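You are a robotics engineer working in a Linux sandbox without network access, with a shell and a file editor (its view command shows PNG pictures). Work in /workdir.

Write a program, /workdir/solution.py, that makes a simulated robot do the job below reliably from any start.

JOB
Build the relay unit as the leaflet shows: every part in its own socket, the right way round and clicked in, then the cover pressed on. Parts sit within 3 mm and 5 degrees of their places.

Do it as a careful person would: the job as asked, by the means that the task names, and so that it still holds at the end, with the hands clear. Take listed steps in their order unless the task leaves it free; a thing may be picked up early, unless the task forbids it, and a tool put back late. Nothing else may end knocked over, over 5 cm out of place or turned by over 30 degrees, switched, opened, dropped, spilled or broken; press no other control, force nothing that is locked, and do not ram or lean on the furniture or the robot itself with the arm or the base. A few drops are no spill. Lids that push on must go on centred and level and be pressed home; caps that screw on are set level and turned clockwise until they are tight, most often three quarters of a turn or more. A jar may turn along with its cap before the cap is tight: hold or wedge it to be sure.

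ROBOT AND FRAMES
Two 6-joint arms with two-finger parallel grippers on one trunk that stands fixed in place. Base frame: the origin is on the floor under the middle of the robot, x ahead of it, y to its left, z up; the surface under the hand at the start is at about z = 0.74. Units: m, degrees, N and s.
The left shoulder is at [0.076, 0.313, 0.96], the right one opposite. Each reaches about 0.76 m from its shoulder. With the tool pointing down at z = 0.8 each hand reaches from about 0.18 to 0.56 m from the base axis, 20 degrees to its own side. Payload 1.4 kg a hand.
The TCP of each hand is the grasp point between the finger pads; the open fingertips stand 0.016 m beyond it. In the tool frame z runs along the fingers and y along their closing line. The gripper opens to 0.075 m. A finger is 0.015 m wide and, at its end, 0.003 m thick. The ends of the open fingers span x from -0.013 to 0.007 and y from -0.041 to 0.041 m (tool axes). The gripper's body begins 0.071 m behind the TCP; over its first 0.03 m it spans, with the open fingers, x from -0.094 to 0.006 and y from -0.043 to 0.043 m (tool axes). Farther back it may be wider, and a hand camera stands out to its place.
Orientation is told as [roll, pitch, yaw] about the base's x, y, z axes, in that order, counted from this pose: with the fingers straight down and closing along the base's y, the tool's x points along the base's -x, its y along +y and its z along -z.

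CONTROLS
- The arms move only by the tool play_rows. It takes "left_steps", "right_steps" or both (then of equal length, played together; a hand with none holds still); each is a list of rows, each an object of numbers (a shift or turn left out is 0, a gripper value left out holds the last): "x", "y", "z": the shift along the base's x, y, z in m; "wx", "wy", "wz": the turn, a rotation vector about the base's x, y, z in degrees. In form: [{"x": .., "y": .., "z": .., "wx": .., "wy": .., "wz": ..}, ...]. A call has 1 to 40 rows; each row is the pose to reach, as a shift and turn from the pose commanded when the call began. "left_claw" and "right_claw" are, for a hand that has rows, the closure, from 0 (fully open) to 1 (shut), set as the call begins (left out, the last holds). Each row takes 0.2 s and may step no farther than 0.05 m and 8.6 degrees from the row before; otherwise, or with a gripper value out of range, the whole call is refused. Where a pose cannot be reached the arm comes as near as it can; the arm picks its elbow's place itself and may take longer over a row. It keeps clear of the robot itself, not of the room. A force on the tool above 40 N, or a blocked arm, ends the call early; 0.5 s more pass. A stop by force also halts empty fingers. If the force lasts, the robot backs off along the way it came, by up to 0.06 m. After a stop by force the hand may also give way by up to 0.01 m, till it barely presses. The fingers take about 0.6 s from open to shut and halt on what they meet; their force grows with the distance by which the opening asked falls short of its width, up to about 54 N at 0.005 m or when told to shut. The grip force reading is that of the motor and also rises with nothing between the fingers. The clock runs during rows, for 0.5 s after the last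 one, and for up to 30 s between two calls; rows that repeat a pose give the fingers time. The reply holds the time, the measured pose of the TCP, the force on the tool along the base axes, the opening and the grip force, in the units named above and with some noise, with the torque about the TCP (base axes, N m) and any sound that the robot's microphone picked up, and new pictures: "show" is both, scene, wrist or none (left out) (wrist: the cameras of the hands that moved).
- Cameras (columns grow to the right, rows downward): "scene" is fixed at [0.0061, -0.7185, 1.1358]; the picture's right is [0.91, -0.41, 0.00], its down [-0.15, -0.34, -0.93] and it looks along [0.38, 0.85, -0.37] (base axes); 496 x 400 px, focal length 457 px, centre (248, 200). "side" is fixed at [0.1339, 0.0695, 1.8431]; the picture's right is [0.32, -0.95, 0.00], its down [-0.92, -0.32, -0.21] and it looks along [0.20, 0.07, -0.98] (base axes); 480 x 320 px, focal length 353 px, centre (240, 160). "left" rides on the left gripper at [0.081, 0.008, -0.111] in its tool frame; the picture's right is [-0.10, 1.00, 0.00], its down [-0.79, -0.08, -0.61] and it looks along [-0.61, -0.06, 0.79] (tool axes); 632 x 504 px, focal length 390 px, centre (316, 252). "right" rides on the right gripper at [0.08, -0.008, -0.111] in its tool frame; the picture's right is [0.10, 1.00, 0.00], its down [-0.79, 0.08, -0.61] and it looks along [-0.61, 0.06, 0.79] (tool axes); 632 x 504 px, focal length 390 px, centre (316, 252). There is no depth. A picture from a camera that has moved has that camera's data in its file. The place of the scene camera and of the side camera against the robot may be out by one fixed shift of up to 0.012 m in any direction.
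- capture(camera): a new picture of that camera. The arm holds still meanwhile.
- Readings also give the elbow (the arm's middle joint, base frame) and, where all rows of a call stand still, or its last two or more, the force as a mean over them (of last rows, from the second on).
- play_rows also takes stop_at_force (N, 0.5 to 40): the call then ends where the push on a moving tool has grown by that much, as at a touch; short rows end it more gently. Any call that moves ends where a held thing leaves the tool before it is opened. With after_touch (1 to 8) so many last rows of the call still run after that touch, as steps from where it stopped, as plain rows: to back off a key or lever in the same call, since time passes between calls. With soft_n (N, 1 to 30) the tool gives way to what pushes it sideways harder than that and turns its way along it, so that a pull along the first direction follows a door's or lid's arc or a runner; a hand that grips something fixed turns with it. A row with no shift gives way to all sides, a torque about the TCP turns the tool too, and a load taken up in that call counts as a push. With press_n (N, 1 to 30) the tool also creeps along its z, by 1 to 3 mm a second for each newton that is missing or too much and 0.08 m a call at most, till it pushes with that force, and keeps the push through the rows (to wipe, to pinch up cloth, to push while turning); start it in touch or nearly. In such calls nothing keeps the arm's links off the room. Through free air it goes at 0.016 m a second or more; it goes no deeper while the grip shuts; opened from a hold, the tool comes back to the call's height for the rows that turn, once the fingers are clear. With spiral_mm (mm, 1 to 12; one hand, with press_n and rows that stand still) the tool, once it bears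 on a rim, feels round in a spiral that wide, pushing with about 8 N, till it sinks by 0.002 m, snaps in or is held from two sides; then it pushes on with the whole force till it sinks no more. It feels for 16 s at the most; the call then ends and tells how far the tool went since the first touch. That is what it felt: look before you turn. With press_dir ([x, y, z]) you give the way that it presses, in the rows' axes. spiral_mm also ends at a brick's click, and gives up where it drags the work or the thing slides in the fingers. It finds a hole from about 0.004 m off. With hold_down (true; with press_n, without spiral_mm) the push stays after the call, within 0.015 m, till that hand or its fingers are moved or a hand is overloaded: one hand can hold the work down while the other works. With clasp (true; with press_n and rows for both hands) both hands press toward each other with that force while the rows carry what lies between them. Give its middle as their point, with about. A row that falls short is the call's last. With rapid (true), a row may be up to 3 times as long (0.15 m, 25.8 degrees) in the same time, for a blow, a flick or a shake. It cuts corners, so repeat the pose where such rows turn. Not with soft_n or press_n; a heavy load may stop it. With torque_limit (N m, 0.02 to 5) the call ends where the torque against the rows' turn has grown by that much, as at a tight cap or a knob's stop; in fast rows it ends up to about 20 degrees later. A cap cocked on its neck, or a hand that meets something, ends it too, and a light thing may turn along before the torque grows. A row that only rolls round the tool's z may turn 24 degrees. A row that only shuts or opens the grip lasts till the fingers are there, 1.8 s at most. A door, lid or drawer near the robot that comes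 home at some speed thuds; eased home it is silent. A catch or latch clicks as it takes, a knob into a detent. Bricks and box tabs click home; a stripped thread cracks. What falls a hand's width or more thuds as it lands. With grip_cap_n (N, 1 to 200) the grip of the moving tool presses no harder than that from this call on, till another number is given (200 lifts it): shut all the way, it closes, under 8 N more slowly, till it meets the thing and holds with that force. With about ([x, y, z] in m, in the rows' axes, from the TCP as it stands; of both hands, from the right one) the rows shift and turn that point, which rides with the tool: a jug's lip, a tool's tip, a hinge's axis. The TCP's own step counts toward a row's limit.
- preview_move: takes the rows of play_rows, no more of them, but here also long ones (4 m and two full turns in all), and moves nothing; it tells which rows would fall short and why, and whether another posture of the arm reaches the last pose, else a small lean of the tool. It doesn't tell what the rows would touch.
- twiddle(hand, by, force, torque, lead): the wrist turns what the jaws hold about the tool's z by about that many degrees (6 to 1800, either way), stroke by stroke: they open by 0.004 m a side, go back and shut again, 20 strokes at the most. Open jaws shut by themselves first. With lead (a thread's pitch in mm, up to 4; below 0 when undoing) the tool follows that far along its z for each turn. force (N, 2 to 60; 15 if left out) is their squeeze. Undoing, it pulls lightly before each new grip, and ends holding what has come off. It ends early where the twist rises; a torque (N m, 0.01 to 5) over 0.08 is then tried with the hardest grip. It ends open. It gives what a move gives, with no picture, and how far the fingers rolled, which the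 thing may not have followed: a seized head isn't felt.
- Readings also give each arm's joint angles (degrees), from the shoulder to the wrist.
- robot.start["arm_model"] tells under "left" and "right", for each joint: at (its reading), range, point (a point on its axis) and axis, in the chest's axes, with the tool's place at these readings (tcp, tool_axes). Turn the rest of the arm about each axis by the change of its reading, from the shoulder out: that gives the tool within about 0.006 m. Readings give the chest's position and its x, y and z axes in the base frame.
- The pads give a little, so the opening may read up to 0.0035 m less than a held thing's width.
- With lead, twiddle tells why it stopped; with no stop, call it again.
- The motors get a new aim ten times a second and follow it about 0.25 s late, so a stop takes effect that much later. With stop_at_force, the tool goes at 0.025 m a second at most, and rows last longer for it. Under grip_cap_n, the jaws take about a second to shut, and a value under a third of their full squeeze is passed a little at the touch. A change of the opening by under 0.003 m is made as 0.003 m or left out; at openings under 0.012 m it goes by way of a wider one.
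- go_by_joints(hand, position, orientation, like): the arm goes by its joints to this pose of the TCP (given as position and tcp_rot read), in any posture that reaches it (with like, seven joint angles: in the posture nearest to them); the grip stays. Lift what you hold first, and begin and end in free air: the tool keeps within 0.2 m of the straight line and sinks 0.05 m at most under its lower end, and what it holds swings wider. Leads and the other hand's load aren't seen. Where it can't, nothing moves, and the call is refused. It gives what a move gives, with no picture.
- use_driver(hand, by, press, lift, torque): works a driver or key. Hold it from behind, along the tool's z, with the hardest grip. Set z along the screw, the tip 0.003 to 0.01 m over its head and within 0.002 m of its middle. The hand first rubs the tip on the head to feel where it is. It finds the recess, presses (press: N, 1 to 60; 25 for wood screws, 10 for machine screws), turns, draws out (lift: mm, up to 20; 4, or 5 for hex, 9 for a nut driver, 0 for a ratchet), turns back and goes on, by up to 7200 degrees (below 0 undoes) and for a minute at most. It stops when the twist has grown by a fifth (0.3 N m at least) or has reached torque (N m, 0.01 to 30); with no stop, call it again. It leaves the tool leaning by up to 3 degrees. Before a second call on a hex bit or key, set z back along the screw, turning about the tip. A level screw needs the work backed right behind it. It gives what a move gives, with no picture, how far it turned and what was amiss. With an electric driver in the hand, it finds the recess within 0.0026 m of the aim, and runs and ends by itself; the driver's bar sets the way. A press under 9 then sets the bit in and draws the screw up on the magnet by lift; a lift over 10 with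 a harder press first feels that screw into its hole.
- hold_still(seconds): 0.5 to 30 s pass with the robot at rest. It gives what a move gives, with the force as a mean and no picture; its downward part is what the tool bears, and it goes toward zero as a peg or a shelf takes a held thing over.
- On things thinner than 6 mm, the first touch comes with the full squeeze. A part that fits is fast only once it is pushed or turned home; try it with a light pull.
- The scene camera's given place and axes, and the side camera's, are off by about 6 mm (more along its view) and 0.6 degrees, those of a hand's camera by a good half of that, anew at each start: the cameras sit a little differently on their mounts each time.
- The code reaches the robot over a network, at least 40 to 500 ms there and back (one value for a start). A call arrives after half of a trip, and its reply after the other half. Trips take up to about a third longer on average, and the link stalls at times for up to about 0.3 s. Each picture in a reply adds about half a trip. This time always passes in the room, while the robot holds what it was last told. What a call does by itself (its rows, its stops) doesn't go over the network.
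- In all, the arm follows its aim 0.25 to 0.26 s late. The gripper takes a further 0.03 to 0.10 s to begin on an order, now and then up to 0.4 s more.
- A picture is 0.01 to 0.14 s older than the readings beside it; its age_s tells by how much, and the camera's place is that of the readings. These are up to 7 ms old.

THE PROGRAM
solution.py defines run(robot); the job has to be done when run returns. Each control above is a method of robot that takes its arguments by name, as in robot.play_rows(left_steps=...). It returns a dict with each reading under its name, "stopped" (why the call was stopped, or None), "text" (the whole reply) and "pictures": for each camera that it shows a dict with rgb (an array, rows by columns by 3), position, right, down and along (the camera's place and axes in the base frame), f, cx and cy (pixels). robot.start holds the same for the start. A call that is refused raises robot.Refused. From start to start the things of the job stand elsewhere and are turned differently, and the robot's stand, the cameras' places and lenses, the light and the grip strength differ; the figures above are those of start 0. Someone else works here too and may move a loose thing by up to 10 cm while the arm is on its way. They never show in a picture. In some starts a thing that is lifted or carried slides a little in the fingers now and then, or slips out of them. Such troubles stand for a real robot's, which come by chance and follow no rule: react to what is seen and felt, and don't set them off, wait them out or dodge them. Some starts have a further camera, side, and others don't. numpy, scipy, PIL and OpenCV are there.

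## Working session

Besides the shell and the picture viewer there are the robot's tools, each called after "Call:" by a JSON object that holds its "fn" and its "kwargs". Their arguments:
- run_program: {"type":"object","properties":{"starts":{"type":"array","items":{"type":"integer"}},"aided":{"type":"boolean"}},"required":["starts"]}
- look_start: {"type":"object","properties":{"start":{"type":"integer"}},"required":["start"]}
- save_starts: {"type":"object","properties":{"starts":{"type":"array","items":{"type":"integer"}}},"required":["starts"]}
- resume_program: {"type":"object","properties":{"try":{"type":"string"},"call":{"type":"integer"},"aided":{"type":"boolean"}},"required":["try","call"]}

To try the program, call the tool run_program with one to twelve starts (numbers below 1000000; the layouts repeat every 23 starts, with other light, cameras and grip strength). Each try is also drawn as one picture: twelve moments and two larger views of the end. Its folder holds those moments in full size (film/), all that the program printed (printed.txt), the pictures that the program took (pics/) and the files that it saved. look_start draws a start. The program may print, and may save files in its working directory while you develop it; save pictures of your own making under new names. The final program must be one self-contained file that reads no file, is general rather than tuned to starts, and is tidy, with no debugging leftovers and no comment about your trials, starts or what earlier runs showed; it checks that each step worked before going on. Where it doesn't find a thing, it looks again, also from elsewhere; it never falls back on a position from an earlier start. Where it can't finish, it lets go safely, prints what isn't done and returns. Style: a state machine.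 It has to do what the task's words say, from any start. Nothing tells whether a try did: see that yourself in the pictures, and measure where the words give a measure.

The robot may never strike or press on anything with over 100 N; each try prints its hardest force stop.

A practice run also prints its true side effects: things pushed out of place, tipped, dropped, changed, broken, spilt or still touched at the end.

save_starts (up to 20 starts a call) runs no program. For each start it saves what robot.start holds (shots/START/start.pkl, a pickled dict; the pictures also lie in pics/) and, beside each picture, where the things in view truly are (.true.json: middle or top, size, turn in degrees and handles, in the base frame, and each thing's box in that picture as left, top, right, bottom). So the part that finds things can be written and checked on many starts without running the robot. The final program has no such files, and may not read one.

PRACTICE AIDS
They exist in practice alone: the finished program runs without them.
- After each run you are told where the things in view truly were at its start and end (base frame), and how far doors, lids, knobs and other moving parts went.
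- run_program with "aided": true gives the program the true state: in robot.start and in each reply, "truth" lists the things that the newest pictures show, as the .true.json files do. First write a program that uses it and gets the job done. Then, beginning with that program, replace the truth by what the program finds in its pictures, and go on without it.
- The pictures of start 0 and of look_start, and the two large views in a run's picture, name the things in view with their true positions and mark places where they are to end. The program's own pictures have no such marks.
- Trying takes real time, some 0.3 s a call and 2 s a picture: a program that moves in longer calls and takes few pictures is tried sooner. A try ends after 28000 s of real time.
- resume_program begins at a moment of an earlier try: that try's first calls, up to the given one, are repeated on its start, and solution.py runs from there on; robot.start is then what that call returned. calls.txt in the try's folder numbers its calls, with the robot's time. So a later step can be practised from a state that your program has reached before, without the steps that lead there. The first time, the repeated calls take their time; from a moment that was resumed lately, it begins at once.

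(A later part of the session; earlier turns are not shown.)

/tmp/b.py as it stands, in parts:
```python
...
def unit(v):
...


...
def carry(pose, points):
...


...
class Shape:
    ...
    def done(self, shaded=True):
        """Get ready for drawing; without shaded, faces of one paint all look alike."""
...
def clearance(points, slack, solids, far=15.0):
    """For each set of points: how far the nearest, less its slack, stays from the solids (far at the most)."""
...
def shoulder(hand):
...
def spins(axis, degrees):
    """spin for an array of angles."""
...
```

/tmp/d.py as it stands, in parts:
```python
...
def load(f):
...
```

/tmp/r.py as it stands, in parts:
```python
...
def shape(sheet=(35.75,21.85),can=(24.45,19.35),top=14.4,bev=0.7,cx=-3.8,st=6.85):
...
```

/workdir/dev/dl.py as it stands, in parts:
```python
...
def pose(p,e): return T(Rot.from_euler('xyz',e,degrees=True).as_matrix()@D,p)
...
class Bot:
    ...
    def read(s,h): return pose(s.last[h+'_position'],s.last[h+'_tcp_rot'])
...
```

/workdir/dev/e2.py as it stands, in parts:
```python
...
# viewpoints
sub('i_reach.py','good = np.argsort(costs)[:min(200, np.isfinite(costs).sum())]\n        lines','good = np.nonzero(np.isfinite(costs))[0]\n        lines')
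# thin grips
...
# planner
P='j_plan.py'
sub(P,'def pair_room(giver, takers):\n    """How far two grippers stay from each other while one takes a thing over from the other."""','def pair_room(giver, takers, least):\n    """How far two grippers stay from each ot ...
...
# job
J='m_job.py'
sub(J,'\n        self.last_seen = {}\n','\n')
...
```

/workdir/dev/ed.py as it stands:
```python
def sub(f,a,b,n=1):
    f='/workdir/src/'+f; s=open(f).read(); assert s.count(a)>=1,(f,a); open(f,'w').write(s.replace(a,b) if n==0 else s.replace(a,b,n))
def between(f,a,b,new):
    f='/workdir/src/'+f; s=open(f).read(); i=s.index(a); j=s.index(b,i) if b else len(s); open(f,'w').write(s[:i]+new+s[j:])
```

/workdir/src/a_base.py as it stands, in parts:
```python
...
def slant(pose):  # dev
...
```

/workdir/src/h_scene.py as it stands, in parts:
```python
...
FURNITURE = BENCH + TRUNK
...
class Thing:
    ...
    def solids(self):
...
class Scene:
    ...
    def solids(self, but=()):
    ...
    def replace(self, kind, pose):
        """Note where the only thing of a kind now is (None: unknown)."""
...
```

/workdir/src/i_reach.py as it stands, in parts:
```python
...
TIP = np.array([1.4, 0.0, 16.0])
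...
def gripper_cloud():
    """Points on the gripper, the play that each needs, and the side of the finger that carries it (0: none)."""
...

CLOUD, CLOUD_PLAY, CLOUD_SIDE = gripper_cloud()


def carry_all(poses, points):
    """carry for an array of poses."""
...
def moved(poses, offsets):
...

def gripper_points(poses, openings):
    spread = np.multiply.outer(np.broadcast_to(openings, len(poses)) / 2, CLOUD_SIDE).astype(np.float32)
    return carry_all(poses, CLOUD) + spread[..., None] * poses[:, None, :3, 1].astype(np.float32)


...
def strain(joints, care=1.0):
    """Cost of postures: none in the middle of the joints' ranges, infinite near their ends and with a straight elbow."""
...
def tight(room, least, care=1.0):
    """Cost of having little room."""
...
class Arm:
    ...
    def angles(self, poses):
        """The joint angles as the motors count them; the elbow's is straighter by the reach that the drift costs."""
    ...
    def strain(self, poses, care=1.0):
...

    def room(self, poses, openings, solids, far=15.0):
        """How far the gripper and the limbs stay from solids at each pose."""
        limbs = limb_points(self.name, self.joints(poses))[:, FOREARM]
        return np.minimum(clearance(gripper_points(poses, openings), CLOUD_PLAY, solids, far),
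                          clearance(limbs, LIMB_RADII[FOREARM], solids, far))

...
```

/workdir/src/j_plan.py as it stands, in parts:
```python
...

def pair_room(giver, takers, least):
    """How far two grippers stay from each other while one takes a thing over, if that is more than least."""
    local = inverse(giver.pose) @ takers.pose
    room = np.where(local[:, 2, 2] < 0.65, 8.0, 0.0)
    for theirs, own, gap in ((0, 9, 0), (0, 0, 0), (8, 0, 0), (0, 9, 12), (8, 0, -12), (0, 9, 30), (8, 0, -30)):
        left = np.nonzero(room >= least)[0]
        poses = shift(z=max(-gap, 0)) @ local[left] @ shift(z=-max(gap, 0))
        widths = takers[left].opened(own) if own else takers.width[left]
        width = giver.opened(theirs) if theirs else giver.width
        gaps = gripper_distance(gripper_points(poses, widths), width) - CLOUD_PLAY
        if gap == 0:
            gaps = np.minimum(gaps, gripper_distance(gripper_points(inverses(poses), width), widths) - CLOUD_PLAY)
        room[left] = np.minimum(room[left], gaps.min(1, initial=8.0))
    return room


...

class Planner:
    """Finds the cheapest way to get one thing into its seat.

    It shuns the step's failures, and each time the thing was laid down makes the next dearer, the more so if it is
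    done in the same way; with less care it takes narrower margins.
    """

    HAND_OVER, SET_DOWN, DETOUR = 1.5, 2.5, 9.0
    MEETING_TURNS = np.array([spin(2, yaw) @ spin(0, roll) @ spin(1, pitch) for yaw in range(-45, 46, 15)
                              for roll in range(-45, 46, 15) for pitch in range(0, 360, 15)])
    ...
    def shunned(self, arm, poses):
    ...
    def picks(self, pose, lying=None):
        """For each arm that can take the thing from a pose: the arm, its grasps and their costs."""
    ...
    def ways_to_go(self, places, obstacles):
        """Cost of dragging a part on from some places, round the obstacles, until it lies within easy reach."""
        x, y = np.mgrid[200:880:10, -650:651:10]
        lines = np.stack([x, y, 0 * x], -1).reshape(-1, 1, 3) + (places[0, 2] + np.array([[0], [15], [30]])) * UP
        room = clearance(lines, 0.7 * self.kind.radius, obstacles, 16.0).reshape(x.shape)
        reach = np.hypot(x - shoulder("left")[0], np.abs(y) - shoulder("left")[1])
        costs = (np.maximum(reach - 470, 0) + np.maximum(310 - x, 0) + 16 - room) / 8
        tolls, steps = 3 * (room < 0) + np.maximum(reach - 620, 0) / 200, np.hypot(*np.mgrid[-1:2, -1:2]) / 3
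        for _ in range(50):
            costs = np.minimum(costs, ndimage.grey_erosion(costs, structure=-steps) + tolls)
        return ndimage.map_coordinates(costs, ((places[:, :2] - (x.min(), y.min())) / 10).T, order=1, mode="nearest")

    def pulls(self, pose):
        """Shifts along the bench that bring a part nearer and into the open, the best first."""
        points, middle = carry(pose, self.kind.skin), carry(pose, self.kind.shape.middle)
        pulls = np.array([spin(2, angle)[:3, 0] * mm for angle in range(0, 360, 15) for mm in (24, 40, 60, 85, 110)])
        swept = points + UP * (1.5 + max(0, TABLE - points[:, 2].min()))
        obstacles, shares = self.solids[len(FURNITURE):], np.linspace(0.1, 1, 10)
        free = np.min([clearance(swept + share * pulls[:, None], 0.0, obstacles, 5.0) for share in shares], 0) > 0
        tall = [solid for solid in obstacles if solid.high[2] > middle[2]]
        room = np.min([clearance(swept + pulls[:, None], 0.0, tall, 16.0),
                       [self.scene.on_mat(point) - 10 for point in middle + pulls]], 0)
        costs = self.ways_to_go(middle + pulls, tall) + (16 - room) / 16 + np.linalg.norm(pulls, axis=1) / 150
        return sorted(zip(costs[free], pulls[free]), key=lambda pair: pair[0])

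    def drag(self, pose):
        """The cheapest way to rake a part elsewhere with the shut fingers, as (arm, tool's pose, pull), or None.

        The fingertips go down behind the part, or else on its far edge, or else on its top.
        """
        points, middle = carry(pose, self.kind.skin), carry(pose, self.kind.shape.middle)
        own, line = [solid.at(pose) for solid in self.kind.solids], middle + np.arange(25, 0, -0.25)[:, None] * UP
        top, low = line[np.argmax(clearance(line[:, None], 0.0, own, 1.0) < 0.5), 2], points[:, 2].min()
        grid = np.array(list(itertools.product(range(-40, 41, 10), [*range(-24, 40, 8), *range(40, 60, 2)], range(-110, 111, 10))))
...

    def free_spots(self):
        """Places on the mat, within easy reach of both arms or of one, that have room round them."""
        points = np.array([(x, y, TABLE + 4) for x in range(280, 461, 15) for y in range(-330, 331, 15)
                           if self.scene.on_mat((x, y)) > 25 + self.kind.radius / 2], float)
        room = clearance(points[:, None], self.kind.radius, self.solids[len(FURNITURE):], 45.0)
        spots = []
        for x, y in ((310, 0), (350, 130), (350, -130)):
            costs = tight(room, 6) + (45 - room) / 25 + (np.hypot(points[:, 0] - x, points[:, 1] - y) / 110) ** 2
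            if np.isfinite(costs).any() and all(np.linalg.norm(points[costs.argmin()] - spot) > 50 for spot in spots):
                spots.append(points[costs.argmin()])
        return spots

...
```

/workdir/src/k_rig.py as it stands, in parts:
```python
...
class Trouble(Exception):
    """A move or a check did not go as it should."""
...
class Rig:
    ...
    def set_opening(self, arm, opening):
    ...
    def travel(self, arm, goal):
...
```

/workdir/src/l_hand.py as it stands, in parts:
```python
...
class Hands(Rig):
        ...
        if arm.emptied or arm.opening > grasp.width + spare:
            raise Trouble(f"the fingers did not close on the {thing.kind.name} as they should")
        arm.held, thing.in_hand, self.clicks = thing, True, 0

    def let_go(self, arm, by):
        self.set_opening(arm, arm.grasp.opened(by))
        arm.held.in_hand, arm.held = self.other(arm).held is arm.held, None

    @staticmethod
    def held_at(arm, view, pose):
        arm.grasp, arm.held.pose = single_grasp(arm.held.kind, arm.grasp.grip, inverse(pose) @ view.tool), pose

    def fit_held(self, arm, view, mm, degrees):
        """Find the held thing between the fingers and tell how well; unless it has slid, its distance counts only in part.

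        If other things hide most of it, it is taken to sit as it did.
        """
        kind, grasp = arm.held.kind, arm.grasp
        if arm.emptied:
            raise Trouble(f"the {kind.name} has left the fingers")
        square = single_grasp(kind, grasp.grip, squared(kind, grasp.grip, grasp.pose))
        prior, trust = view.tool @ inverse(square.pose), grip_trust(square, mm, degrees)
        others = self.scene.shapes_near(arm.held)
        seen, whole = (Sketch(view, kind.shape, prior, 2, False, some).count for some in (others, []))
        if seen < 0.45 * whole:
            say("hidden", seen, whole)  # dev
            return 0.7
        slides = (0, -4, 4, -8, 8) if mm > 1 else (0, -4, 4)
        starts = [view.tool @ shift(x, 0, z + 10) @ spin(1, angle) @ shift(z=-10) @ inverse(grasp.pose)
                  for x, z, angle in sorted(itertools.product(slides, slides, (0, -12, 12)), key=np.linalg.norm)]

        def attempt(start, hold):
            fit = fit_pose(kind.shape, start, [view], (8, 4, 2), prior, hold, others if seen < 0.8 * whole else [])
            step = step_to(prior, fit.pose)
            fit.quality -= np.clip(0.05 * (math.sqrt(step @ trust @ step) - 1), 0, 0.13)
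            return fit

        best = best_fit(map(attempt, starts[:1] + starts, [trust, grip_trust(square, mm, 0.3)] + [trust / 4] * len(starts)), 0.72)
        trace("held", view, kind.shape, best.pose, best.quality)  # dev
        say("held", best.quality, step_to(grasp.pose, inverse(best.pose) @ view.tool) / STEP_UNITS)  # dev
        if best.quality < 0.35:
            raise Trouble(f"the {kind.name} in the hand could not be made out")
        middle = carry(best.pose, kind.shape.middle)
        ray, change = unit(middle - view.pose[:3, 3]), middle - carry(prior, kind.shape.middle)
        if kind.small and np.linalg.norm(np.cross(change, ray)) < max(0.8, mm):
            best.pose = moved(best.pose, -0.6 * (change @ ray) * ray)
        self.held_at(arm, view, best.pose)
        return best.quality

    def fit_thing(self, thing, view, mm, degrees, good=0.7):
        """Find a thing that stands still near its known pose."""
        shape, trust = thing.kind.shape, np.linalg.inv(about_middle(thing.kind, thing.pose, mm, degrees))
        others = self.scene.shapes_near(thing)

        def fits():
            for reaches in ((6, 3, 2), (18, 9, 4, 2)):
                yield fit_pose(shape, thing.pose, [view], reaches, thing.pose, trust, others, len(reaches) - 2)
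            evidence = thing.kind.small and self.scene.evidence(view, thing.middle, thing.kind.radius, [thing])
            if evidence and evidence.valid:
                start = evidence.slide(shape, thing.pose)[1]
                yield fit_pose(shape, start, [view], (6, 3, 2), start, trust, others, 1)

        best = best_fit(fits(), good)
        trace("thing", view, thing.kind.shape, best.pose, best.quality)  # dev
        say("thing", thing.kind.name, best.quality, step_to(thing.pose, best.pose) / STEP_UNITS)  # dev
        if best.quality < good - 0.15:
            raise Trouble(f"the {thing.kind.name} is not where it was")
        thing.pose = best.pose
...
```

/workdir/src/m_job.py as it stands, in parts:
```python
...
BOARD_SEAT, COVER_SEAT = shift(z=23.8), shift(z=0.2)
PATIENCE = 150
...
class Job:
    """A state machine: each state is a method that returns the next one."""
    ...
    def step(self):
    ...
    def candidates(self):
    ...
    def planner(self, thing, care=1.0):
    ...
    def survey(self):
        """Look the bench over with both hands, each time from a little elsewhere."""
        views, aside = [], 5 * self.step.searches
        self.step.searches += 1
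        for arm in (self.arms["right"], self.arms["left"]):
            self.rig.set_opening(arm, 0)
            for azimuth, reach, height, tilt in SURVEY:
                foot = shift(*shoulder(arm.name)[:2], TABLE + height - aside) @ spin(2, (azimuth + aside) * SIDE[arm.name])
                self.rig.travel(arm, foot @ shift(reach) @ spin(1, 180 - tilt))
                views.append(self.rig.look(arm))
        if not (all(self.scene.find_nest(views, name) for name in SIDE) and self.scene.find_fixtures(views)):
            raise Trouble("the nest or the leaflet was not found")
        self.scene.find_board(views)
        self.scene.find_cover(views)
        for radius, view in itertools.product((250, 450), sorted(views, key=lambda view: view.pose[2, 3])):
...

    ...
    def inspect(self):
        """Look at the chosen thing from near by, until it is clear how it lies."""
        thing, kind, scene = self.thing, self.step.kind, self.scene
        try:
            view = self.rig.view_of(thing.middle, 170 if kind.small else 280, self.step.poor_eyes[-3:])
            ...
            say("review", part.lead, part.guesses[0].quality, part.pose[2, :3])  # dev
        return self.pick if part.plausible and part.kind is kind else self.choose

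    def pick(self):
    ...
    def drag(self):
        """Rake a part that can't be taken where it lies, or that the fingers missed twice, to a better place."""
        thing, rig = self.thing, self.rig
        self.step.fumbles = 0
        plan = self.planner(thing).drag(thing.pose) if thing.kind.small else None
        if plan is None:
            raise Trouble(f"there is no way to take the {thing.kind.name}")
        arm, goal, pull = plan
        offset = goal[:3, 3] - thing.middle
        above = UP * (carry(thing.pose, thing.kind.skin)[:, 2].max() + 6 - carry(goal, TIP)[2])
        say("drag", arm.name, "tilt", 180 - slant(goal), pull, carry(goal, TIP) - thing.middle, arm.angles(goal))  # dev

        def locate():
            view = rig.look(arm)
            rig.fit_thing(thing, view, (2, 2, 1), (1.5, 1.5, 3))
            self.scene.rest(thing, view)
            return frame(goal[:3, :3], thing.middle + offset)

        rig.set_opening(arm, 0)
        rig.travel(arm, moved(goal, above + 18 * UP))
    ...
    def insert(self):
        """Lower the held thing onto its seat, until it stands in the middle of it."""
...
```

View /workdir/view/a.png

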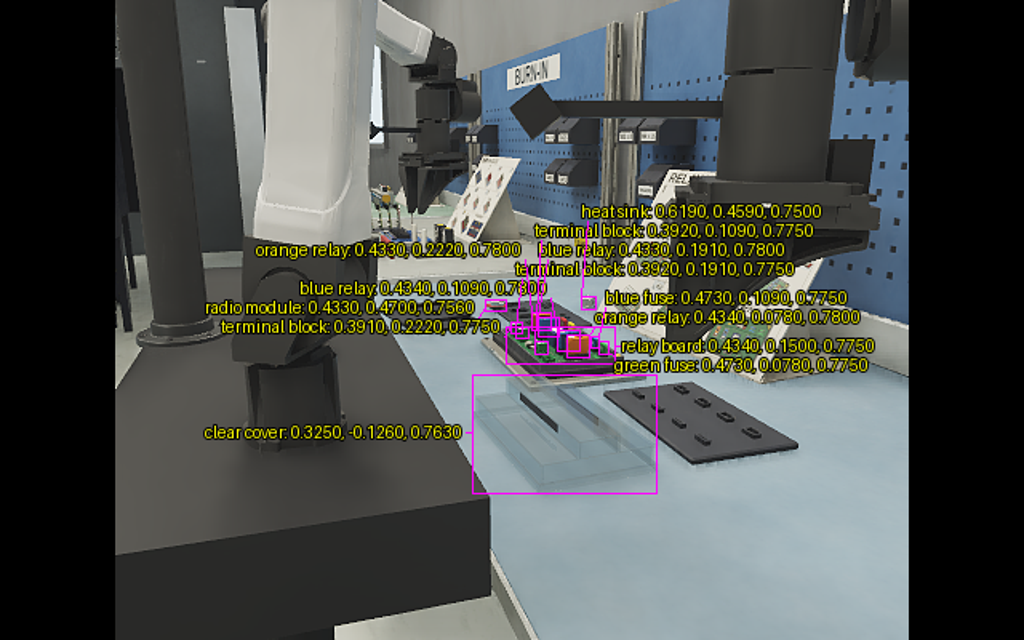

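```bash
cd /workdir; cp -r src old/src_059; cat > /tmp/e.py <<'E'
from ed import *
sub('i_reach.py','''CLOUD, CLOUD_PLAY, CLOUD_SIDE = gripper_cloud()
''','''CLOUD, CLOUD_PLAY, CLOUD_SIDE = gripper_cloud()
# The same without the reserve round the palm.
BARE_CLOUD = np.where(CLOUD[:, 2:] < -50, np.clip(CLOUD, (-200, -43, -200), (200, 43, -71)), CLOUD).astype(np.float32)
''')
sub('i_reach.py','''def gripper_points(poses, openings):''','''def gripper_points(poses, openings, cloud=CLOUD):''')
sub('i_reach.py','''    return carry_all(poses, CLOUD) + spread''','''    return carry_all(poses, cloud) + spread''')
sub('i_reach.py','''    def room(self, poses, openings, solids, far=15.0):''','''    def room(self, poses, openings, solids, far=15.0, cloud=CLOUD):''')
sub('i_reach.py','''clearance(gripper_points(poses, openings), CLOUD_PLAY, solids, far),''','''clearance(gripper_points(poses, openings, cloud), CLOUD_PLAY, solids, far),''')
s=open('../src/j_plan.py').read()
a=s.index('    def drag(self, pose):'); b=s.index('    def free_spots(self):')
s=s[:a]+'''    def rakes(self, arm, point):
        """Poses of the shut hand, with its fingertips at the origin, that the arm can take at a point."""
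        grid = np.array(list(itertools.product(range(-45, 46, 15), [*range(-40, 40, 8), *range(40, 64, 3)], range(-110, 111, 10))))
        x, y, _ = point - shoulder(arm.name)
        turns = spins(2, math.degrees(math.atan2(y, x)) + grid[:, 0]) @ spins(1, 180 - grid[:, 1]) @ spins(2, grid[:, 2])
        turns = moved(turns, -np.c_[(turns[:, :3, :3] @ TIP)[:, :2], gripper_points(turns, 0)[:, CLOUD[:, 2] > 12, 2].min(1)])
        turns = turns[np.isfinite(arm.strain(moved(turns, point), 0.3))]
        turns = turns[arm.room(moved(turns, point), 0, FURNITURE, 8.0, BARE_CLOUD) > 1.5]
        return turns[::len(turns) // 500 + 1]

    def rake_costs(self, arm, poses, pull, low, most):
        """Cost of raking from each pose, if it is below most; the fingers' flat side should lead, or the part slips by."""
        stations = [poses, moved(poses, pull / 2), moved(poses, pull), moved(poses, 12 * UP)]
        costs = np.max([arm.strain(places, 0.3) for places in stations], 0) / 3 + self.shunned(arm, poses) + 2.5 * (1 + poses[:, 2, 2])
        costs += 4 * (1 - (unit(poses[:, :3, 1] * (1, 1, 0)) @ unit(pull)) ** 2)
        good = np.nonzero(costs < most)[0]
        costs[good] += tight(np.min([arm.room(places[good], 0, self.solids, 8.0, BARE_CLOUD) for places in stations], 0), 1.5) / 2
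        good, room = np.nonzero(costs < most)[0], 12.0
        for share in np.linspace(0, 1, math.ceil(np.linalg.norm(pull) / 12) + 1)[1:]:
            places = moved(poses[good], share * pull + low * UP)
            room = np.minimum(room, arm.room(places, 0, self.solids[len(FURNITURE):], 12.0, BARE_CLOUD))
        costs[good] += tight(room, 5, 0.3) / 2
        return costs

    def drag(self, pose):
        """The cheapest way to rake a part elsewhere with the shut fingers, as (cost, arm, tool's pose, pull).

        The fingertips go down behind the part, or else on its far edge, or else on its top.
        """
        points, middle = carry(pose, self.kind.skin), carry(pose, self.kind.shape.middle)
        own, line = [solid.at(pose) for solid in self.kind.solids], middle + np.arange(25, 0, -0.25)[:, None] * UP
        top, low = line[np.argmax(clearance(line[:, None], 0.0, own, 1.0) < 0.5), 2], points[:, 2].min()
        best, pulls = (np.inf, None, None, None), self.pulls(pose)
        for arm in self.arms.values():
            turns = self.rakes(arm, np.r_[middle[:2], top])
            for base, pull in pulls if len(turns) else ():
                extent = ((middle - points) @ unit(pull)).max()
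                for extra, back, height in ((0, extent + 7, low + 3), (1.5, extent + 2, max(top - 3, low + 3)), (12, 0, top)):
                    if base + extra < best[0]:
                        poses = moved(turns, np.r_[(middle - back * unit(pull))[:2], height])
                        costs = base + extra + self.rake_costs(arm, poses, pull, low + 2 - height, best[0] - base - extra)
                        if costs.min() < best[0]:
                            best = (costs.min(), arm, poses[costs.argmin()], pull)
        return best

'''+s[b:]
open('../src/j_plan.py','w').write(s)
sub('j_plan.py','''        costs = self.ways_to_go(middle + pulls, tall) + (16 - room) / 16 + np.linalg.norm(pulls, axis=1) / 150
''','''        ways = self.ways_to_go(np.r_[[middle], middle + pulls], tall)
        costs = ways[1:] - ways[0] + (16 - room) / 16 + np.linalg.norm(pulls, axis=1) / 150
''')
E
cd dev; PYTHONPATH=. python /tmp/e.py; cd ..; cat > /tmp/d3.py <<'E'
import sys; sys.path.insert(0,'/tmp'); from d import *
def show(job,xy=None,tag=''):
    t=job.thing
    if xy is not None: t.pose=moved(t.pose,np.r_[np.array(xy)-t.middle[:2],0])
    job.step.failures=[]; t0=time.time()
    c,arm,g,pull=job.planner(t).drag(t.pose)
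    print(tag,t.kind.name,t.middle[:2].round(),'cost %.1f'%c,*(arm and (arm.name[0],'tilt',round(180-slant(g)),'pull',pull[:2].round(),'q',arm.angles(g)[2:].round(),'off',(carry(g,TIP)-t.middle).round(),'flat %.2f'%abs(unit(g[:3,1]*(1,1,0))@unit(pull))) or ()),'%.0fs'%(time.time()-t0),flush=True)
    return arm,g,pull
if __name__=='__main__':
    for f,xy in (('056_start257/ck/435',None),('056_start257/ck/495',None),('056_start262/ck/307',None),('056_start262/ck/454',None),('056_start262/ck/454',(756,-334)),('056_start283/ck/241',None),('056_start283/ck/241',(762,452)),('056_start283/ck/698',None),('056_start283/ck/919',None),('056_start283/ck/1079',None),('056_start283/ck/1384',None),('056_start263/ck/909',None),('050_start249/ck/440',None),('052_start242/ck/678',None),('052_start242/ck/678',(205,-221)),('052_start250/ck/920',None)):
        show(load(f'runs/{f}_drag.pkl'),xy,f[9:])
E
python /tmp/d3.py 2>&1 | sed 's/\. / /g; s/\.\]/]/g; s/  */ /g; s/\[ /[/g'
```

```text
257/ck/435 green fuse [763 -234] cost 0.7 r tilt 58 pull [-60 0] q [42 -1 27 -88] off [17 0 3] flat 1.00 2s
257/ck/495 green fuse [747 -249] cost -2.7 r tilt 49 pull [-106 -28] q [48 8 23 -101] off [10 3 -5] flat 1.00 0s
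262/ck/307 orange relay [755 424] cost -1.7 l tilt 55 pull [-106 28] q [31 2 -4 -77] off [27 -7 -2] flat 0.99 1s
262/ck/454 red fuse [750 -309] cost 3.3 r tilt 61 pull [-21 -12] q [25 -7 -13 86] off [17 10 3] flat 0.90 1s
262/ck/454 red fuse [756 -334] cost 5.9 r tilt 58 pull [24 0] q [50 -10 -12 86] off [-19 0 2] flat 1.00 2s
283/ck/241 orange relay [752 392] cost -0.3 l tilt 52 pull [-55 -95] q [32 11 23 -109] off [12 21 -3] flat 0.92 1s
283/ck/241 orange relay [762 452] cost 3.2 l tilt 55 pull [-78 78] q [26 5 -11 99] off [15 -15 5] flat 0.74 1s
283/ck/698 yellow fuse [629 39] cost 3.2 r tilt 46 pull [-0 -85] q [40 25 34 -97] off [0 19 3] flat 0.59 6s
283/ck/919 blue fuse [793 -232] cost 0.6 r tilt 58 pull [-78 -78] q [28 0 13 -86] off [9 9 2] flat 0.73 1s
283/ck/1079 green fuse [703 -91] cost 0.8 r tilt 49 pull [-21 12] q [52 2 -1 -67] off [16 -9 3] flat 0.95 1s
283/ck/1384 terminal block [699 78] cost 0.7 l tilt 49 pull [-35 20] q [37 15 -25 94] off [14 -8 -2] flat 0.99 3s
263/ck/909 heat sink [757 357] cost 0.0 l tilt 49 pull [-78 78] q [31 13 -3 -66] off [14 -14 10] flat 0.94 1s
249/ck/440 blue fuse [661 16] cost -1.1 l tilt 43 pull [-55 95] q [36 8 -15 -77] off [8 -14 1] flat 0.94 1s
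242/ck/678 terminal block [230 -153] cost 2.3 l tilt 16 pull [-23 -6] q [66 45 -14 18] off [17 4 -2] flat 0.98 2s
242/ck/678 terminal block [205 -221] cost -0.4 r tilt 32 pull [95 -55] q [135 43 12 85] off [-15 9 -2] flat 0.80 2s
250/ck/920 terminal block [233 -166] cost 2.6 r tilt 0 pull [-0 -85] q [130 26 1 -38] off [0 17 -4] flat 0.13 2s
```

```bash
cd /workdir; cat > /tmp/e.py <<'E'
from ed import *
s=open('../src/j_plan.py').read()
a=s.index('    def rakes(self, arm, point):'); b=s.index('    def free_spots(self):')
s=s[:a]+'''    @staticmethod
    def rakes(arm, point, opening):
        """Poses of the hand, with its fingertips at the origin, that the arm can take at a point."""
        grid = np.array(list(itertools.product(range(-45, 46, 15), [*range(-40, 40, 8), *range(40, 64, 3)], range(-110, 111, 10))))
        x, y, _ = point - shoulder(arm.name)
        turns = spins(2, math.degrees(math.atan2(y, x)) + grid[:, 0]) @ spins(1, 180 - grid[:, 1]) @ spins(2, grid[:, 2])
        turns = turns[opening * np.abs(turns[:, 2, 1]) < 2.5]
        tips = gripper_points(turns, opening)[:, CLOUD[:, 2] > 12, 2].min(1)
        turns = moved(turns, -np.c_[(turns[:, :3, :3] @ TIP)[:, :2], tips])
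        turns = turns[np.isfinite(arm.strain(moved(turns, point), 0.3))]
        turns = turns[arm.room(moved(turns, point), opening, FURNITURE, 8.0, BARE_CLOUD) > 1.5]
        return turns[::len(turns) // 500 + 1]

    def rake_costs(self, arm, poses, opening, pull, sink, most):
        """Cost of raking from each pose, if it is below most; on its way the hand may sink by so much.

        The part slips by unless it meets the flat side of the shut fingers, or both of the open ones.
        """
        stations = [poses, moved(poses, pull / 2), moved(poses, pull), moved(poses, 12 * UP)]
        facing = (unit(poses[:, :3, 1] * (1, 1, 0)) @ unit(pull)) ** 2
        costs = np.max([arm.strain(places, 0.3) for places in stations], 0) / 3 + self.shunned(arm, poses)
        costs += 2.5 * (1 + poses[:, 2, 2]) + (0.5 + 4 * facing if opening else 4 - 4 * facing)
        good = np.nonzero(costs < most)[0]
        room = np.min([arm.room(places[good], opening, self.solids, 8.0, BARE_CLOUD) for places in stations], 0)
        costs[good] += tight(room, 1.5) / 2
        good, room = np.nonzero(costs < most)[0], 12.0
        for share in np.linspace(0, 1, math.ceil(np.linalg.norm(pull) / 12) + 1)[1:]:
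            places = moved(poses[good], share * pull - sink * UP)
            room = np.minimum(room, arm.room(places, opening, self.solids[len(FURNITURE):], 12.0, BARE_CLOUD))
        costs[good] += tight(room, 5, 0.3) / 2
        return costs

    def drag(self, pose):
        """The cheapest way to rake a part elsewhere; the fingers go down behind it, or on its far edge, or on its top."""
        points, middle = carry(pose, self.kind.skin), carry(pose, self.kind.shape.middle)
        own, line = [solid.at(pose) for solid in self.kind.solids], middle + np.arange(25, 0, -0.25)[:, None] * UP
        top, low = line[np.argmax(clearance(line[:, None], 0.0, own, 1.0) < 0.5), 2], points[:, 2].min()
        best, pulls = Rake(), self.pulls(pose)
        for arm, opening in itertools.product(self.arms.values(), (0, 9)):
            turns = self.rakes(arm, np.r_[middle[:2], top], opening)
            for base, pull in pulls if len(turns) else ():
                extent, across = ((middle - points) @ unit(pull)).max(), np.cross(UP, unit(pull))
                slopes = np.outer(turns[:, :3, 2] @ across / -turns[:, 2, 2], across)
                for extra, back, height in ((0, extent + 7, low + 3), (1.5, extent + 2, max(top - 3, low + 3)), (12, 0, top)):
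                    if base + extra < best.cost:
                        poses = moved(turns, np.r_[(middle - back * unit(pull))[:2], height] + 0.7 * (top - height) * slopes)
                        costs = self.rake_costs(arm, poses, opening, pull, height - low - 2, best.cost - base - extra)
                        if base + extra + costs.min() < best.cost:
                            best = Rake(base + extra + costs.min(), arm, poses[costs.argmin()], opening, pull)
        return best

'''+s[b:]
open('../src/j_plan.py','w').write(s)
sub('j_plan.py','''class Planner:
''','''class Rake:
    """An arm's pose and opening behind a part, and the shift along the bench by which it drags the part."""

    def __init__(self, cost=np.inf, arm=None, pose=None, opening=0, pull=None):
        self.cost, self.arm, self.pose, self.opening, self.pull = cost, arm, pose, opening, pull


class Planner:
''')
sub('j_plan.py','''        ways = self.ways_to_go(np.r_[[middle], middle + pulls], tall)
        costs = ways[1:] - ways[0] + (16 - room) / 16 + np.linalg.norm(pulls, axis=1) / 150
''','''        places = np.r_[[middle], middle + pulls]
        ways, risks = self.ways_to_go(places, tall), np.maximum(reach_to(*places.T[:2]) - 690, 0) + np.maximum(245 - places[:, 0], 0)
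        costs = ways[1:] - ways[0] + np.maximum(risks[1:] - risks[0], 0) / 2 + (16 - room) / 16 + np.linalg.norm(pulls, axis=1) / 150
''')
sub('j_plan.py','''        reach = np.hypot(x - shoulder("left")[0], np.abs(y) - shoulder("left")[1])
''','''        reach = reach_to(x, y)
''')
sub('j_plan.py','''def pair_room(''','''def reach_to(x, y):
    """How far places lie from the nearer shoulder, seen from above."""
    return np.hypot(x - shoulder("left")[0], np.abs(y) - shoulder("left")[1])


def pair_room(''')
sub('m_job.py','''        thing, kind, scene = self.thing, self.step.kind, self.scene
        try:''','''        thing, kind, scene = self.thing, self.thing.kind, self.scene
        try:''')
sub('m_job.py','''        return self.pick if part.plausible and part.kind is kind else self.choose
''','''        if not part.plausible or part.kind is not kind:
            return self.choose
        return self.pick if kind is self.step.kind else self.drag
''')
sub('m_job.py','''        """Rake a part that can't be taken where it lies, or that the fingers missed twice, to a better place."""
        thing, rig = self.thing, self.rig
        self.step.fumbles = 0
        plan = self.planner(thing).drag(thing.pose) if thing.kind.small else None
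        if plan is None:
            raise Trouble(f"there is no way to take the {thing.kind.name}")
        arm, goal, pull = plan
''','''        """Rake a part that can't be taken where it lies, or that the fingers missed twice, to a better place.

        If that is hard, a neighbour that is much easier to rake goes first.
        """
        thing, rig = self.thing, self.rig
        plan = self.planner(thing).drag(thing.pose) if thing.kind.small else Rake()
        if plan.cost > 5 and thing.kind is self.step.kind:
            for other in sorted(self.scene.things, key=lambda other: np.linalg.norm(other.middle - thing.middle))[1:]:
                if other.kind.small and np.linalg.norm(other.middle - thing.middle) < 150:
                    if self.planner(other).drag(other.pose).cost + 5 < plan.cost:
                        self.thing = other
                        return self.inspect
        self.step.fumbles = 0
        if not plan.arm:
            self.patience -= PATIENCE // 15
            raise Trouble(f"there is no way to take the {thing.kind.name}")
        arm, goal, pull = plan.arm, plan.pose, plan.pull
''')
sub('m_job.py','''        rig.set_opening(arm, 0)
        rig.travel(arm, moved(goal, above + 18 * UP))''','''        rig.set_opening(arm, plan.opening)
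        rig.travel(arm, moved(goal, above + 18 * UP))''')
sub('m_job.py','''carry(goal, TIP) - thing.middle, arm.angles(goal))  # dev''','''carry(goal, TIP) - thing.middle, arm.angles(goal), plan.opening, plan.cost)  # dev''')
E
cd dev; PYTHONPATH=. python /tmp/e.py; cd ..; python - <<'E'
s=open('/tmp/d3.py').read()
s=s.replace("c,arm,g,pull=job.planner(t).drag(t.pose)","r=job.planner(t).drag(t.pose); c,arm,g,pull=r.cost,r.arm,r.pose,r.pull").replace("'tilt',round","'op',r.opening,'tilt',round")
open('/tmp/d3.py','w').write(s)
E
python /tmp/d3.py 2>&1 | sed 's/\. / /g; s/\.\]/]/g; s/  */ /g; s/\[ /[/g'
```

```text
257/ck/435 green fuse [763 -234] cost 1.5 r op 0 tilt 61 pull [-60 0] q [49 -10 28 -96] off [17 2 3] flat 0.96 2s
257/ck/495 green fuse [747 -249] cost -2.3 r op 0 tilt 52 pull [-106 -28] q [51 3 24 -89] off [9 7 -4] flat 0.98 1s
262/ck/307 orange relay [755 424] cost -1.7 l op 0 tilt 55 pull [-106 28] q [36 1 11 -88] off [28 -1 -2] flat 0.92 1s
262/ck/454 red fuse [750 -309] cost 3.6 r op 0 tilt 61 pull [-35 20] q [29 -8 -12 85] off [15 -8 3] flat 0.83 1s
262/ck/454 red fuse [756 -334] cost 7.3 r op 0 tilt 61 pull [-6 -23] q [32 -8 -14 87] off [7 16 3] flat 0.30 1s
283/ck/241 orange relay [752 392] cost 0.0 l op 0 tilt 52 pull [-55 -95] q [27 12 23 -109] off [15 19 -3] flat 0.92 1s
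283/ck/241 orange relay [762 452] cost 5.0 l op 0 tilt 61 pull [-12 21] q [29 -5 -12 98] off [24 -19 -2] flat 0.54 1s
283/ck/698 yellow fuse [629 39] cost 3.0 r op 0 tilt 49 pull [-0 -85] q [46 18 36 -96] off [0 19 3] flat 0.57 7s
283/ck/919 blue fuse [793 -232] cost 0.6 r op 0 tilt 58 pull [-78 -78] q [26 1 13 -86] off [10 8 2] flat 0.73 1s
283/ck/1079 green fuse [703 -91] cost 0.8 r op 0 tilt 49 pull [-21 12] q [51 2 -1 -67] off [17 -8 3] flat 0.95 1s
283/ck/1384 terminal block [699 78] cost 0.8 l op 0 tilt 49 pull [-21 12] q [43 5 -5 -85] off [15 -7 -3] flat 0.98 3s
263/ck/909 heat sink [757 357] cost 0.2 l op 0 tilt 49 pull [-78 78] q [29 14 -3 -66] off [15 -13 10] flat 0.94 1s
249/ck/440 blue fuse [661 16] cost -1.1 l op 0 tilt 43 pull [-55 95] q [36 8 -15 -77] off [9 -14 1] flat 0.94 1s
242/ck/678 terminal block [230 -153] cost -0.9 r op 9 tilt 8 pull [-0 -110] q [126 33 7 -46] off [-1 17 -3] flat 0.01 1s
242/ck/678 terminal block [205 -221] cost -0.5 r op 0 tilt 32 pull [95 -55] q [135 43 12 85] off [-16 8 -2] flat 0.80 2s
250/ck/920 terminal block [233 -166] cost -0.8 r op 9 tilt 0 pull [-0 -85] q [131 26 1 -42] off [0 17 -4] flat 0.04 1s
```

```bash
cd /workdir; cat > /tmp/e.py <<'E'
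from ed import *
sub('m_job.py','''            for other in sorted(self.scene.things, key=lambda other: np.linalg.norm(other.middle - thing.middle))[1:]:
                if other.kind.small and np.linalg.norm(other.middle - thing.middle) < 150:
                    if self.planner(other).drag(other.pose).cost + 5 < plan.cost:
                        self.thing = other
                        return self.inspect
''','''            gaps = {other: np.linalg.norm(other.middle - thing.middle) for other in self.scene.things if other is not thing}
            for other in sorted(gaps, key=gaps.get):
                if other.kind.small and gaps[other] < 150 and self.planner(other).drag(other.pose).cost + 5 < plan.cost:
                    self.thing = other
                    return self.inspect
''')
E
cd dev; PYTHONPATH=. python /tmp/e.py; cd ..; cat > dev/x2.py <<'E'
"only drags: every part that cannot be picked"
import sys; sys.path.insert(0,'/workdir/dev'); import devrun
from m_job import *
import m_job
def pickable(job,t): return bool(job.planner(t).picks(t.pose))
def choose(self):
    if self.base is self.scene.fixtures['nest']:
        self.base=Thing(BOARD,self.base.pose@BOARD_SEAT); self.steps=self.steps[1:-1]; self.done=[]
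    while self.steps:
        ts=[t for t in self.candidates() if reach_to(*t.middle[:2])>600 or t.middle[0]<260]
        ts=[t for t in ts if not pickable(self,t) and all(np.linalg.norm(t.middle-d)>8 for d in self.done)]
        if ts and self.patience>PATIENCE-60:
            self.thing=min(ts,key=lambda t:reach_to(*t.middle[:2])); return self.inspect
        if ts: print('GAVE UP',self.step.kind.name,ts[0].middle.round()); self.done.append(ts[0].middle)
        self.steps,self.patience=self.steps[1:],PATIENCE
    return None
def pick(self):
    if pickable(self,self.thing): self.done.append(self.thing.middle); return self.choose
    return self.drag
def run(robot):
    Job.choose,Job.pick=choose,pick
    devrun.run(robot,limit=1200,most=20)
E
cat > solution.py <<'E'
import sys; sys.path.insert(0,'/workdir/dev')
import x2
def run(robot): x2.run(robot)
E
sed -i 's/ \\\[(\[^\\\]\]\*)\\\]((?:/ \\[([^\\]]*)\\]((?:/' dev/drags.py; grep -n 'finditer' dev/drags.py
```

```text
10:    for m in re.finditer(r'\[(\d+)\] \d+s drag ([^\n]*)\n    drag (\w+) tilt ([\d.]+) \[([^\]]*)\] \[([^\]]*)\] \[([^\]]*)\]((?:(?!\n\[).)*)\n\[(\d+)\]',txt,re.S):
```

Call:
{"fn": "run_program", "kwargs": {"starts": [303,306,308,311], "aided": true}}

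```text
start 303: the program ran to its end; ended at 240 s after 108 calls; force stops 0; side effects: none; picture: runs/060_start303/film.png
truly, at the start (base frame, m): relay board middle [0.362, 0.248, 0.767], turned 170.0 degrees; orange relay middle [0.541, 0.41, 0.746], turned 64.0 degrees; red fuse middle [0.529, -0.237, 0.75], turned 171.0 degrees; terminal block middle [0.605, 0.134, 0.747], turned 2.0 degrees; blue relay middle [0.53, 0.217, 0.754], turned -45.0 degrees; yellow fuse middle [0.385, -0.126, 0.742], turned 104.0 degrees; terminal block middle [0.545, -0.307, 0.755], turned -78.0 degrees; blue relay middle [0.49, 0.2, 0.763], turned -92.0 degrees; blue fuse middle [0.597, -0.165, 0.75], turned -116.0 degrees; terminal block middle [0.721, -0.311, 0.747], turned -144.0 degrees; orange relay middle [0.661, 0.353, 0.746], turned -144.0 degrees; green fuse middle [0.766, -0.232, 0.742], turned -88.0 degrees; terminal block middle [0.446, -0.27, 0.747], turned -106.0 degrees; radio module middle [0.602, 0.216, 0.751], turned -69.0 degrees; heat sink middle [0.451, 0.139, 0.75], turned 175.0 degrees; clear cover middle [0.339, -0.297, 0.763], turned -86.0 degrees
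truly, at the end (base frame, m): relay board middle [0.362, 0.248, 0.767], turned 170.0 degrees; orange relay middle [0.541, 0.41, 0.746], turned 64.0 degrees; red fuse middle [0.529, -0.237, 0.75], turned 171.0 degrees; terminal block middle [0.605, 0.134, 0.747], turned 2.0 degrees; blue relay middle [0.53, 0.217, 0.754], turned -45.0 degrees; yellow fuse middle [0.385, -0.126, 0.742], turned 104.0 degrees; terminal block middle [0.545, -0.307, 0.755], turned -78.0 degrees; blue relay middle [0.49, 0.2, 0.763], turned -92.0 degrees; blue fuse middle [0.597, -0.165, 0.75], turned -116.0 degrees; terminal block middle [0.689, -0.378, 0.747], turned -145.0 degrees; orange relay middle [0.583, 0.431, 0.746], turned -141.0 degrees; green fuse middle [0.65, -0.307, 0.742], turned -101.0 degrees; terminal block middle [0.446, -0.27, 0.747], turned -106.0 degrees; radio module middle [0.602, 0.216, 0.751], turned -69.0 degrees; heat sink middle [0.451, 0.139, 0.75], turned 175.0 degrees; clear cover middle [0.339, -0.297, 0.763], turned -86.0 degrees
calls 108 troubles 0 left 0 141s

start 306: the program ran to its end; ended at 661 s after 324 calls; force stops 0; side effects: none; picture: runs/060_start306/film.png
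truly, at the start (base frame, m): relay board middle [0.418, 0.469, 0.766], turned -81.0 degrees; orange relay middle [0.637, 0.463, 0.754], turned 126.0 degrees; red fuse middle [0.429, 0.104, 0.742], turned -70.0 degrees; terminal block middle [0.394, -0.061, 0.747], turned -88.0 degrees; blue relay middle [0.57, 0.341, 0.763], turned -90.0 degrees; yellow fuse middle [0.632, 0.041, 0.742], turned 111.0 degrees; terminal block middle [0.342, -0.081, 0.747], turned 46.0 degrees; blue relay middle [0.559, 0.256, 0.754], turned -90.0 degrees; blue fuse middle [0.795, -0.233, 0.742], turned -108.0 degrees; terminal block middle [0.408, -0.008, 0.747], turned 115.0 degrees; orange relay middle [0.753, 0.395, 0.746], turned 65.0 degrees; green fuse middle [0.704, -0.09, 0.742], turned -140.0 degrees; terminal block middle [0.701, 0.083, 0.747], turned 60.0 degrees; radio module middle [0.662, 0.527, 0.748], turned 53.0 degrees; heat sink middle [0.347, 0.139, 0.75], turned -84.0 degrees; clear cover middle [0.414, -0.262, 0.763], turned 81.0 degrees
truly, at the end (base frame, m): relay board middle [0.418, 0.469, 0.766], turned -81.0 degrees; orange relay middle [0.637, 0.463, 0.754], turned 126.0 degrees; red fuse middle [0.429, 0.104, 0.742], turned -70.0 degrees; terminal block middle [0.394, -0.061, 0.747], turned -88.0 degrees; blue relay middle [0.57, 0.341, 0.763], turned -90.0 degrees; yellow fuse middle [0.517, -0.046, 0.742], turned 146.0 degrees; terminal block middle [0.342, -0.081, 0.747], turned 46.0 degrees; blue relay middle [0.559, 0.256, 0.754], turned -90.0 degrees; blue fuse middle [0.678, -0.307, 0.742], turned -109.0 degrees; terminal block middle [0.408, -0.008, 0.747], turned 115.0 degrees; orange relay middle [0.685, 0.442, 0.746], turned 78.0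 degrees; green fuse middle [0.624, -0.333, 0.742], turned -130.0 degrees; terminal block middle [0.649, -0.004, 0.747], turned 118.0 degrees; radio module middle [0.662, 0.527, 0.748], turned 53.0 degrees; heat sink middle [0.347, 0.139, 0.75], turned -84.0 degrees; clear cover middle [0.414, -0.262, 0.763], turned 81.0 degrees
calls 324 troubles 0 left 0 312s

start 308: the program ran to its end; ended at 482 s after 268 calls; force stops 0; side effects: none; picture: runs/060_start308/film.png
truly, at the start (base frame, m): relay board middle [0.36, 0.32, 0.766], turned 175.0 degrees; orange relay middle [0.756, 0.422, 0.746], turned 103.0 degrees; red fuse middle [0.747, -0.31, 0.742], turned 60.0 degrees; terminal block middle [0.357, -0.067, 0.747], turned 33.0 degrees; blue relay middle [0.612, 0.296, 0.754], turned 166.0 degrees; yellow fuse middle [0.396, -0.13, 0.742], turned 127.0 degrees; terminal block middle [0.545, -0.253, 0.755], turned 90.0 degrees; blue relay middle [0.639, 0.219, 0.754], turned -158.0 degrees; blue fuse middle [0.702, -0.244, 0.742], turned 72.0 degrees; terminal block middle [0.673, -0.348, 0.747], turned 169.0 degrees; orange relay middle [0.516, 0.323, 0.751], turned 161.0 degrees; green fuse middle [0.534, -0.173, 0.75], turned -134.0 degrees; terminal block middle [0.521, -0.095, 0.748], turned 170.0 degrees; radio module middle [0.687, 0.337, 0.748], turned -170.0 degrees; heat sink middle [0.362, 0.15, 0.75], turned 163.0 degrees; clear cover middle [0.383, -0.301, 0.763], turned -79.0 degrees
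truly, at the end (base frame, m): relay board middle [0.36, 0.32, 0.766], turned 175.0 degrees; orange relay middle [0.654, 0.447, 0.746], turned 98.0 degrees; red fuse middle [0.558, -0.412, 0.742], turned 121.0 degrees; terminal block middle [0.357, -0.067, 0.747], turned 33.0 degrees; blue relay middle [0.612, 0.296, 0.754], turned 166.0 degrees; yellow fuse middle [0.396, -0.13, 0.742], turned 127.0 degrees; terminal block middle [0.545, -0.253, 0.755], turned 90.0 degrees; blue relay middle [0.639, 0.219, 0.754], turned -158.0 degrees; blue fuse middle [0.55, -0.105, 0.742], turned 71.0 degrees; terminal block middle [0.597, -0.428, 0.747], turned -178.0 degrees; orange relay middle [0.516, 0.323, 0.751], turned 161.0 degrees; green fuse middle [0.534, -0.173, 0.75], turned -134.0 degrees; terminal block middle [0.521, -0.095, 0.748], turned 170.0 degrees; radio module middle [0.687, 0.337, 0.748], turned -170.0 degrees; heat sink middle [0.362, 0.15, 0.75], turned 163.0 degrees; clear cover middle [0.383, -0.301, 0.763], turned -79.0 degrees
calls 268 troubles 0 left 0 235s

start 311: the program ran to its end; ended at 166 s after 80 calls; force stops 0; side effects: none; picture: runs/060_start311/film.png
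truly, at the start (base frame, m): relay board middle [0.247, 0.501, 0.768], turned 117.0 degrees; orange relay middle [0.518, 0.605, 0.746], turned 86.0 degrees; red fuse middle [0.545, -0.283, 0.742], turned -104.0 degrees; terminal block middle [0.411, -0.287, 0.747], turned -76.0 degrees; blue relay middle [0.557, 0.413, 0.754], turned -34.0 degrees; yellow fuse middle [0.325, -0.264, 0.742], turned -80.0 degrees; terminal block middle [0.616, -0.145, 0.747], turned 139.0 degrees; blue relay middle [0.317, 0.255, 0.746], turned 168.0 degrees; blue fuse middle [0.508, -0.034, 0.75], turned -106.0 degrees; terminal block middle [0.232, -0.153, 0.747], turned -6.0 degrees; orange relay middle [0.465, 0.556, 0.746], turned 42.0 degrees; green fuse middle [0.303, 0.124, 0.742], turned 65.0 degrees; terminal block middle [0.456, 0.018, 0.747], turned 168.0 degrees; radio module middle [0.433, 0.47, 0.756], turned 157.0 degrees; heat sink middle [0.619, 0.459, 0.75], turned 49.0 degrees; clear cover middle [0.325, -0.126, 0.763], turned -87.0 degrees
truly, at the end (base frame, m): relay board middle [0.247, 0.501, 0.768], turned 117.0 degrees; orange relay middle [0.518, 0.605, 0.746], turned 86.0 degrees; red fuse middle [0.545, -0.283, 0.742], turned -104.0 degrees; terminal block middle [0.411, -0.287, 0.747], turned -76.0 degrees; blue relay middle [0.557, 0.413, 0.754], turned -34.0 degrees; yellow fuse middle [0.329, -0.264, 0.742], turned -75.0 degrees; terminal block middle [0.616, -0.145, 0.747], turned 139.0 degrees; blue relay middle [0.317, 0.255, 0.746], turned 168.0 degrees; blue fuse middle [0.508, -0.034, 0.75], turned -106.0 degrees; terminal block middle [0.312, -0.277, 0.747], turned -10.0 degrees; orange relay middle [0.465, 0.556, 0.746], turned 42.0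 degrees; green fuse middle [0.303, 0.124, 0.742], turned 65.0 degrees; terminal block middle [0.456, 0.018, 0.747], turned 168.0 degrees; radio module middle [0.433, 0.47, 0.756], turned 157.0 degrees; heat sink middle [0.619, 0.459, 0.75], turned 49.0 degrees; clear cover middle [0.325, -0.126, 0.763], turned -87.0 degrees
calls 80 troubles 0 left 0 110s
```

```bash
cd /workdir; cat > dev/dg.sh <<'E'
python /workdir/dev/drags.py "$@" 2>&1 | sed 's/\. / /g; s/\.\]/]/g; s/  */ /g; s/\[ /[/g'; for p in "$@"; do grep -H -E 'TROUBLE|GAVE' /workdir/runs/$p*/log.txt /workdir/runs/$p*/printed.txt | cut -c15-150; done
E
chmod +x dev/dg.sh; dev/dg.sh 060
```

```text
== 060_start303
33 orange relay l t 40 el [55 -45] off [20 -14 -1] at [661 353 746] pull [-78 78] tip [-77 78 -1] moved [-78 78] tilt 90 90
60 green fuse r t 58 el [44 -88] off [17 1 3] at [766 -232 742] pull [-60 0] tip [-59 -0 -4] moved [-60 -17] tilt 90 90
80 green fuse r t 40 el [48 50] off [10 15 3] at [706 -249 742] pull [-55 -95] tip [-52 -92 -3] moved [-56 -58] tilt 90 90
== 060_start306
34 orange relay l t 52 el [28 100] off [22 -8 -2] at [753 395 746] pull [-52 30] tip [-50 30 8] moved [-50 29] tilt 90 90
54 orange relay l t 46 el [60 57] off [-7 -23 -1] at [703 424 746] pull [12 21] tip [15 20 -1] moved [4 17] tilt 90 90
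70 orange relay l t 49 el [49 -78] off [22 -0 -1] at [707 441 746] pull [-23 6] tip [-20 4 5] moved [-22 1] tilt 90 90
90 yellow fuse l t 40 el [63 89] off [1 19 3] at [632 41 742] pull [-0 -85] tip [3 -81 -2] moved [19 -58] tilt 90 90
114 yellow fuse r t 40 el [47 72] off [12 11 3] at [651 -17 742] pull [-28 -28] tip [-27 -29 -0] moved [-25 -27] tilt 90 90
132 yellow fuse r t 40 el [57 -62] off [20 0 2] at [626 -44 742] pull [-110 0] tip [-110 1 -1] moved [-109 -2] tilt 90 90
158 blue fuse r t 61 el [24 98] off [18 -0 2] at [795 -233 742] pull [-40 0] tip [-37 -2 -2] moved [-40 0] tilt 90 90
176 blue fuse r t 52 el [45 -100] off [13 12 2] at [755 -233 742] pull [-78 -78] tip [-76 -77 -2] moved [-77 -74] tilt 90 90
204 green fuse r t 52 el [50 58] off [2 20 3] at [704 -90 742] pull [-0 -110] tip [0 -110 -2] moved [2 -109] tilt 90 90
230 green fuse r t 43 el [42 46] off [6 19 3] at [706 -199 742] pull [-16 -58] tip [-16 -59 -0] moved [-11 -56] tilt 90 90
248 green fuse r t 43 el [61 58] off [12 11 3] at [695 -255 742] pull [-78 -78] tip [-77 -76 -2] moved [-71 -78] tilt 90 90
275 terminal blo l t 40 el [30 -98] off [12 10 -3] at [701 83 747] pull [-55 -95] tip [-54 -95 -2] moved [-15 -68] tilt 90 90
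302 terminal blo r t 52 el [46 88] off [15 8 -3] at [686 15 747] pull [-35 -20] tip [-35 -19 8] moved [-37 -19] tilt 90 90
== 060_start308
36 orange relay l t 58 el [36 99] off [26 -8 -2] at [756 422 746] pull [-106 28] tip [-105 26 7] moved [-102 25] tilt 90 90
65 red fuse r t 61 el [28 86] off [18 8 3] at [747 -310 742] pull [-21 -12] tip [-1 -2 4] moved [-2 0] tilt 90 90
81 red fuse r t 61 el [26 -79] off [15 -7 3] at [745 -310 742] pull [-35 20] tip [-34 19 -1] moved [-38 15] tilt 90 90
101 red fuse r t 52 el [44 -103] off [19 6 2] at [707 -295 742] pull [-58 -16] tip [-57 -16 -2] moved [-56 -15] tilt 90 90
123 red fuse r t 40 el [51 0] off [1 17 4] at [651 -310 742] pull [-0 -85] tip [0 -102 -1] moved [10 -93] tilt 90 90
145 red fuse r t 43 el [54 79] off [19 -1 3] at [661 -403 742] pull [-110 0] tip [-109 -1 -3] moved [-103 -9] tilt 90 90
173 blue fuse r t 49 el [40 -69] off [15 -13 3] at [702 -244 742] pull [-60 60] tip [-60 61 -2] moved [-55 61] tilt 90 90
196 blue fuse r t 40 el [46 -3] off [6 -19 4] at [647 -183 742] pull [-16 58] tip [-13 60 -2] moved [4 42] tilt 90 90
220 blue fuse r t 43 el [50 -69] off [19 -4 3] at [651 -141 742] pull [-106 28] tip [-107 30 -2] moved [-101 36] tilt 90 90
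246 terminal blo r t 49 el [46 54] off [17 10 -2] at [673 -348 747] pull [-78 -78] tip [-77 -77 5] moved [-673 348] tilt 90 0
== 060_start311
35 terminal blo r t 8 el [126 -47] off [-1 17 -3] at [232 -153 747] pull [-0 -110] tip [1 -108 -3] moved [-3 -109] tilt 90 90
61 terminal blo r t 24 el [138 99] off [-17 3 -3] at [229 -262 747] pull [82 -22] tip [82 -22 -1] moved [-229 262] tilt 90 0
```

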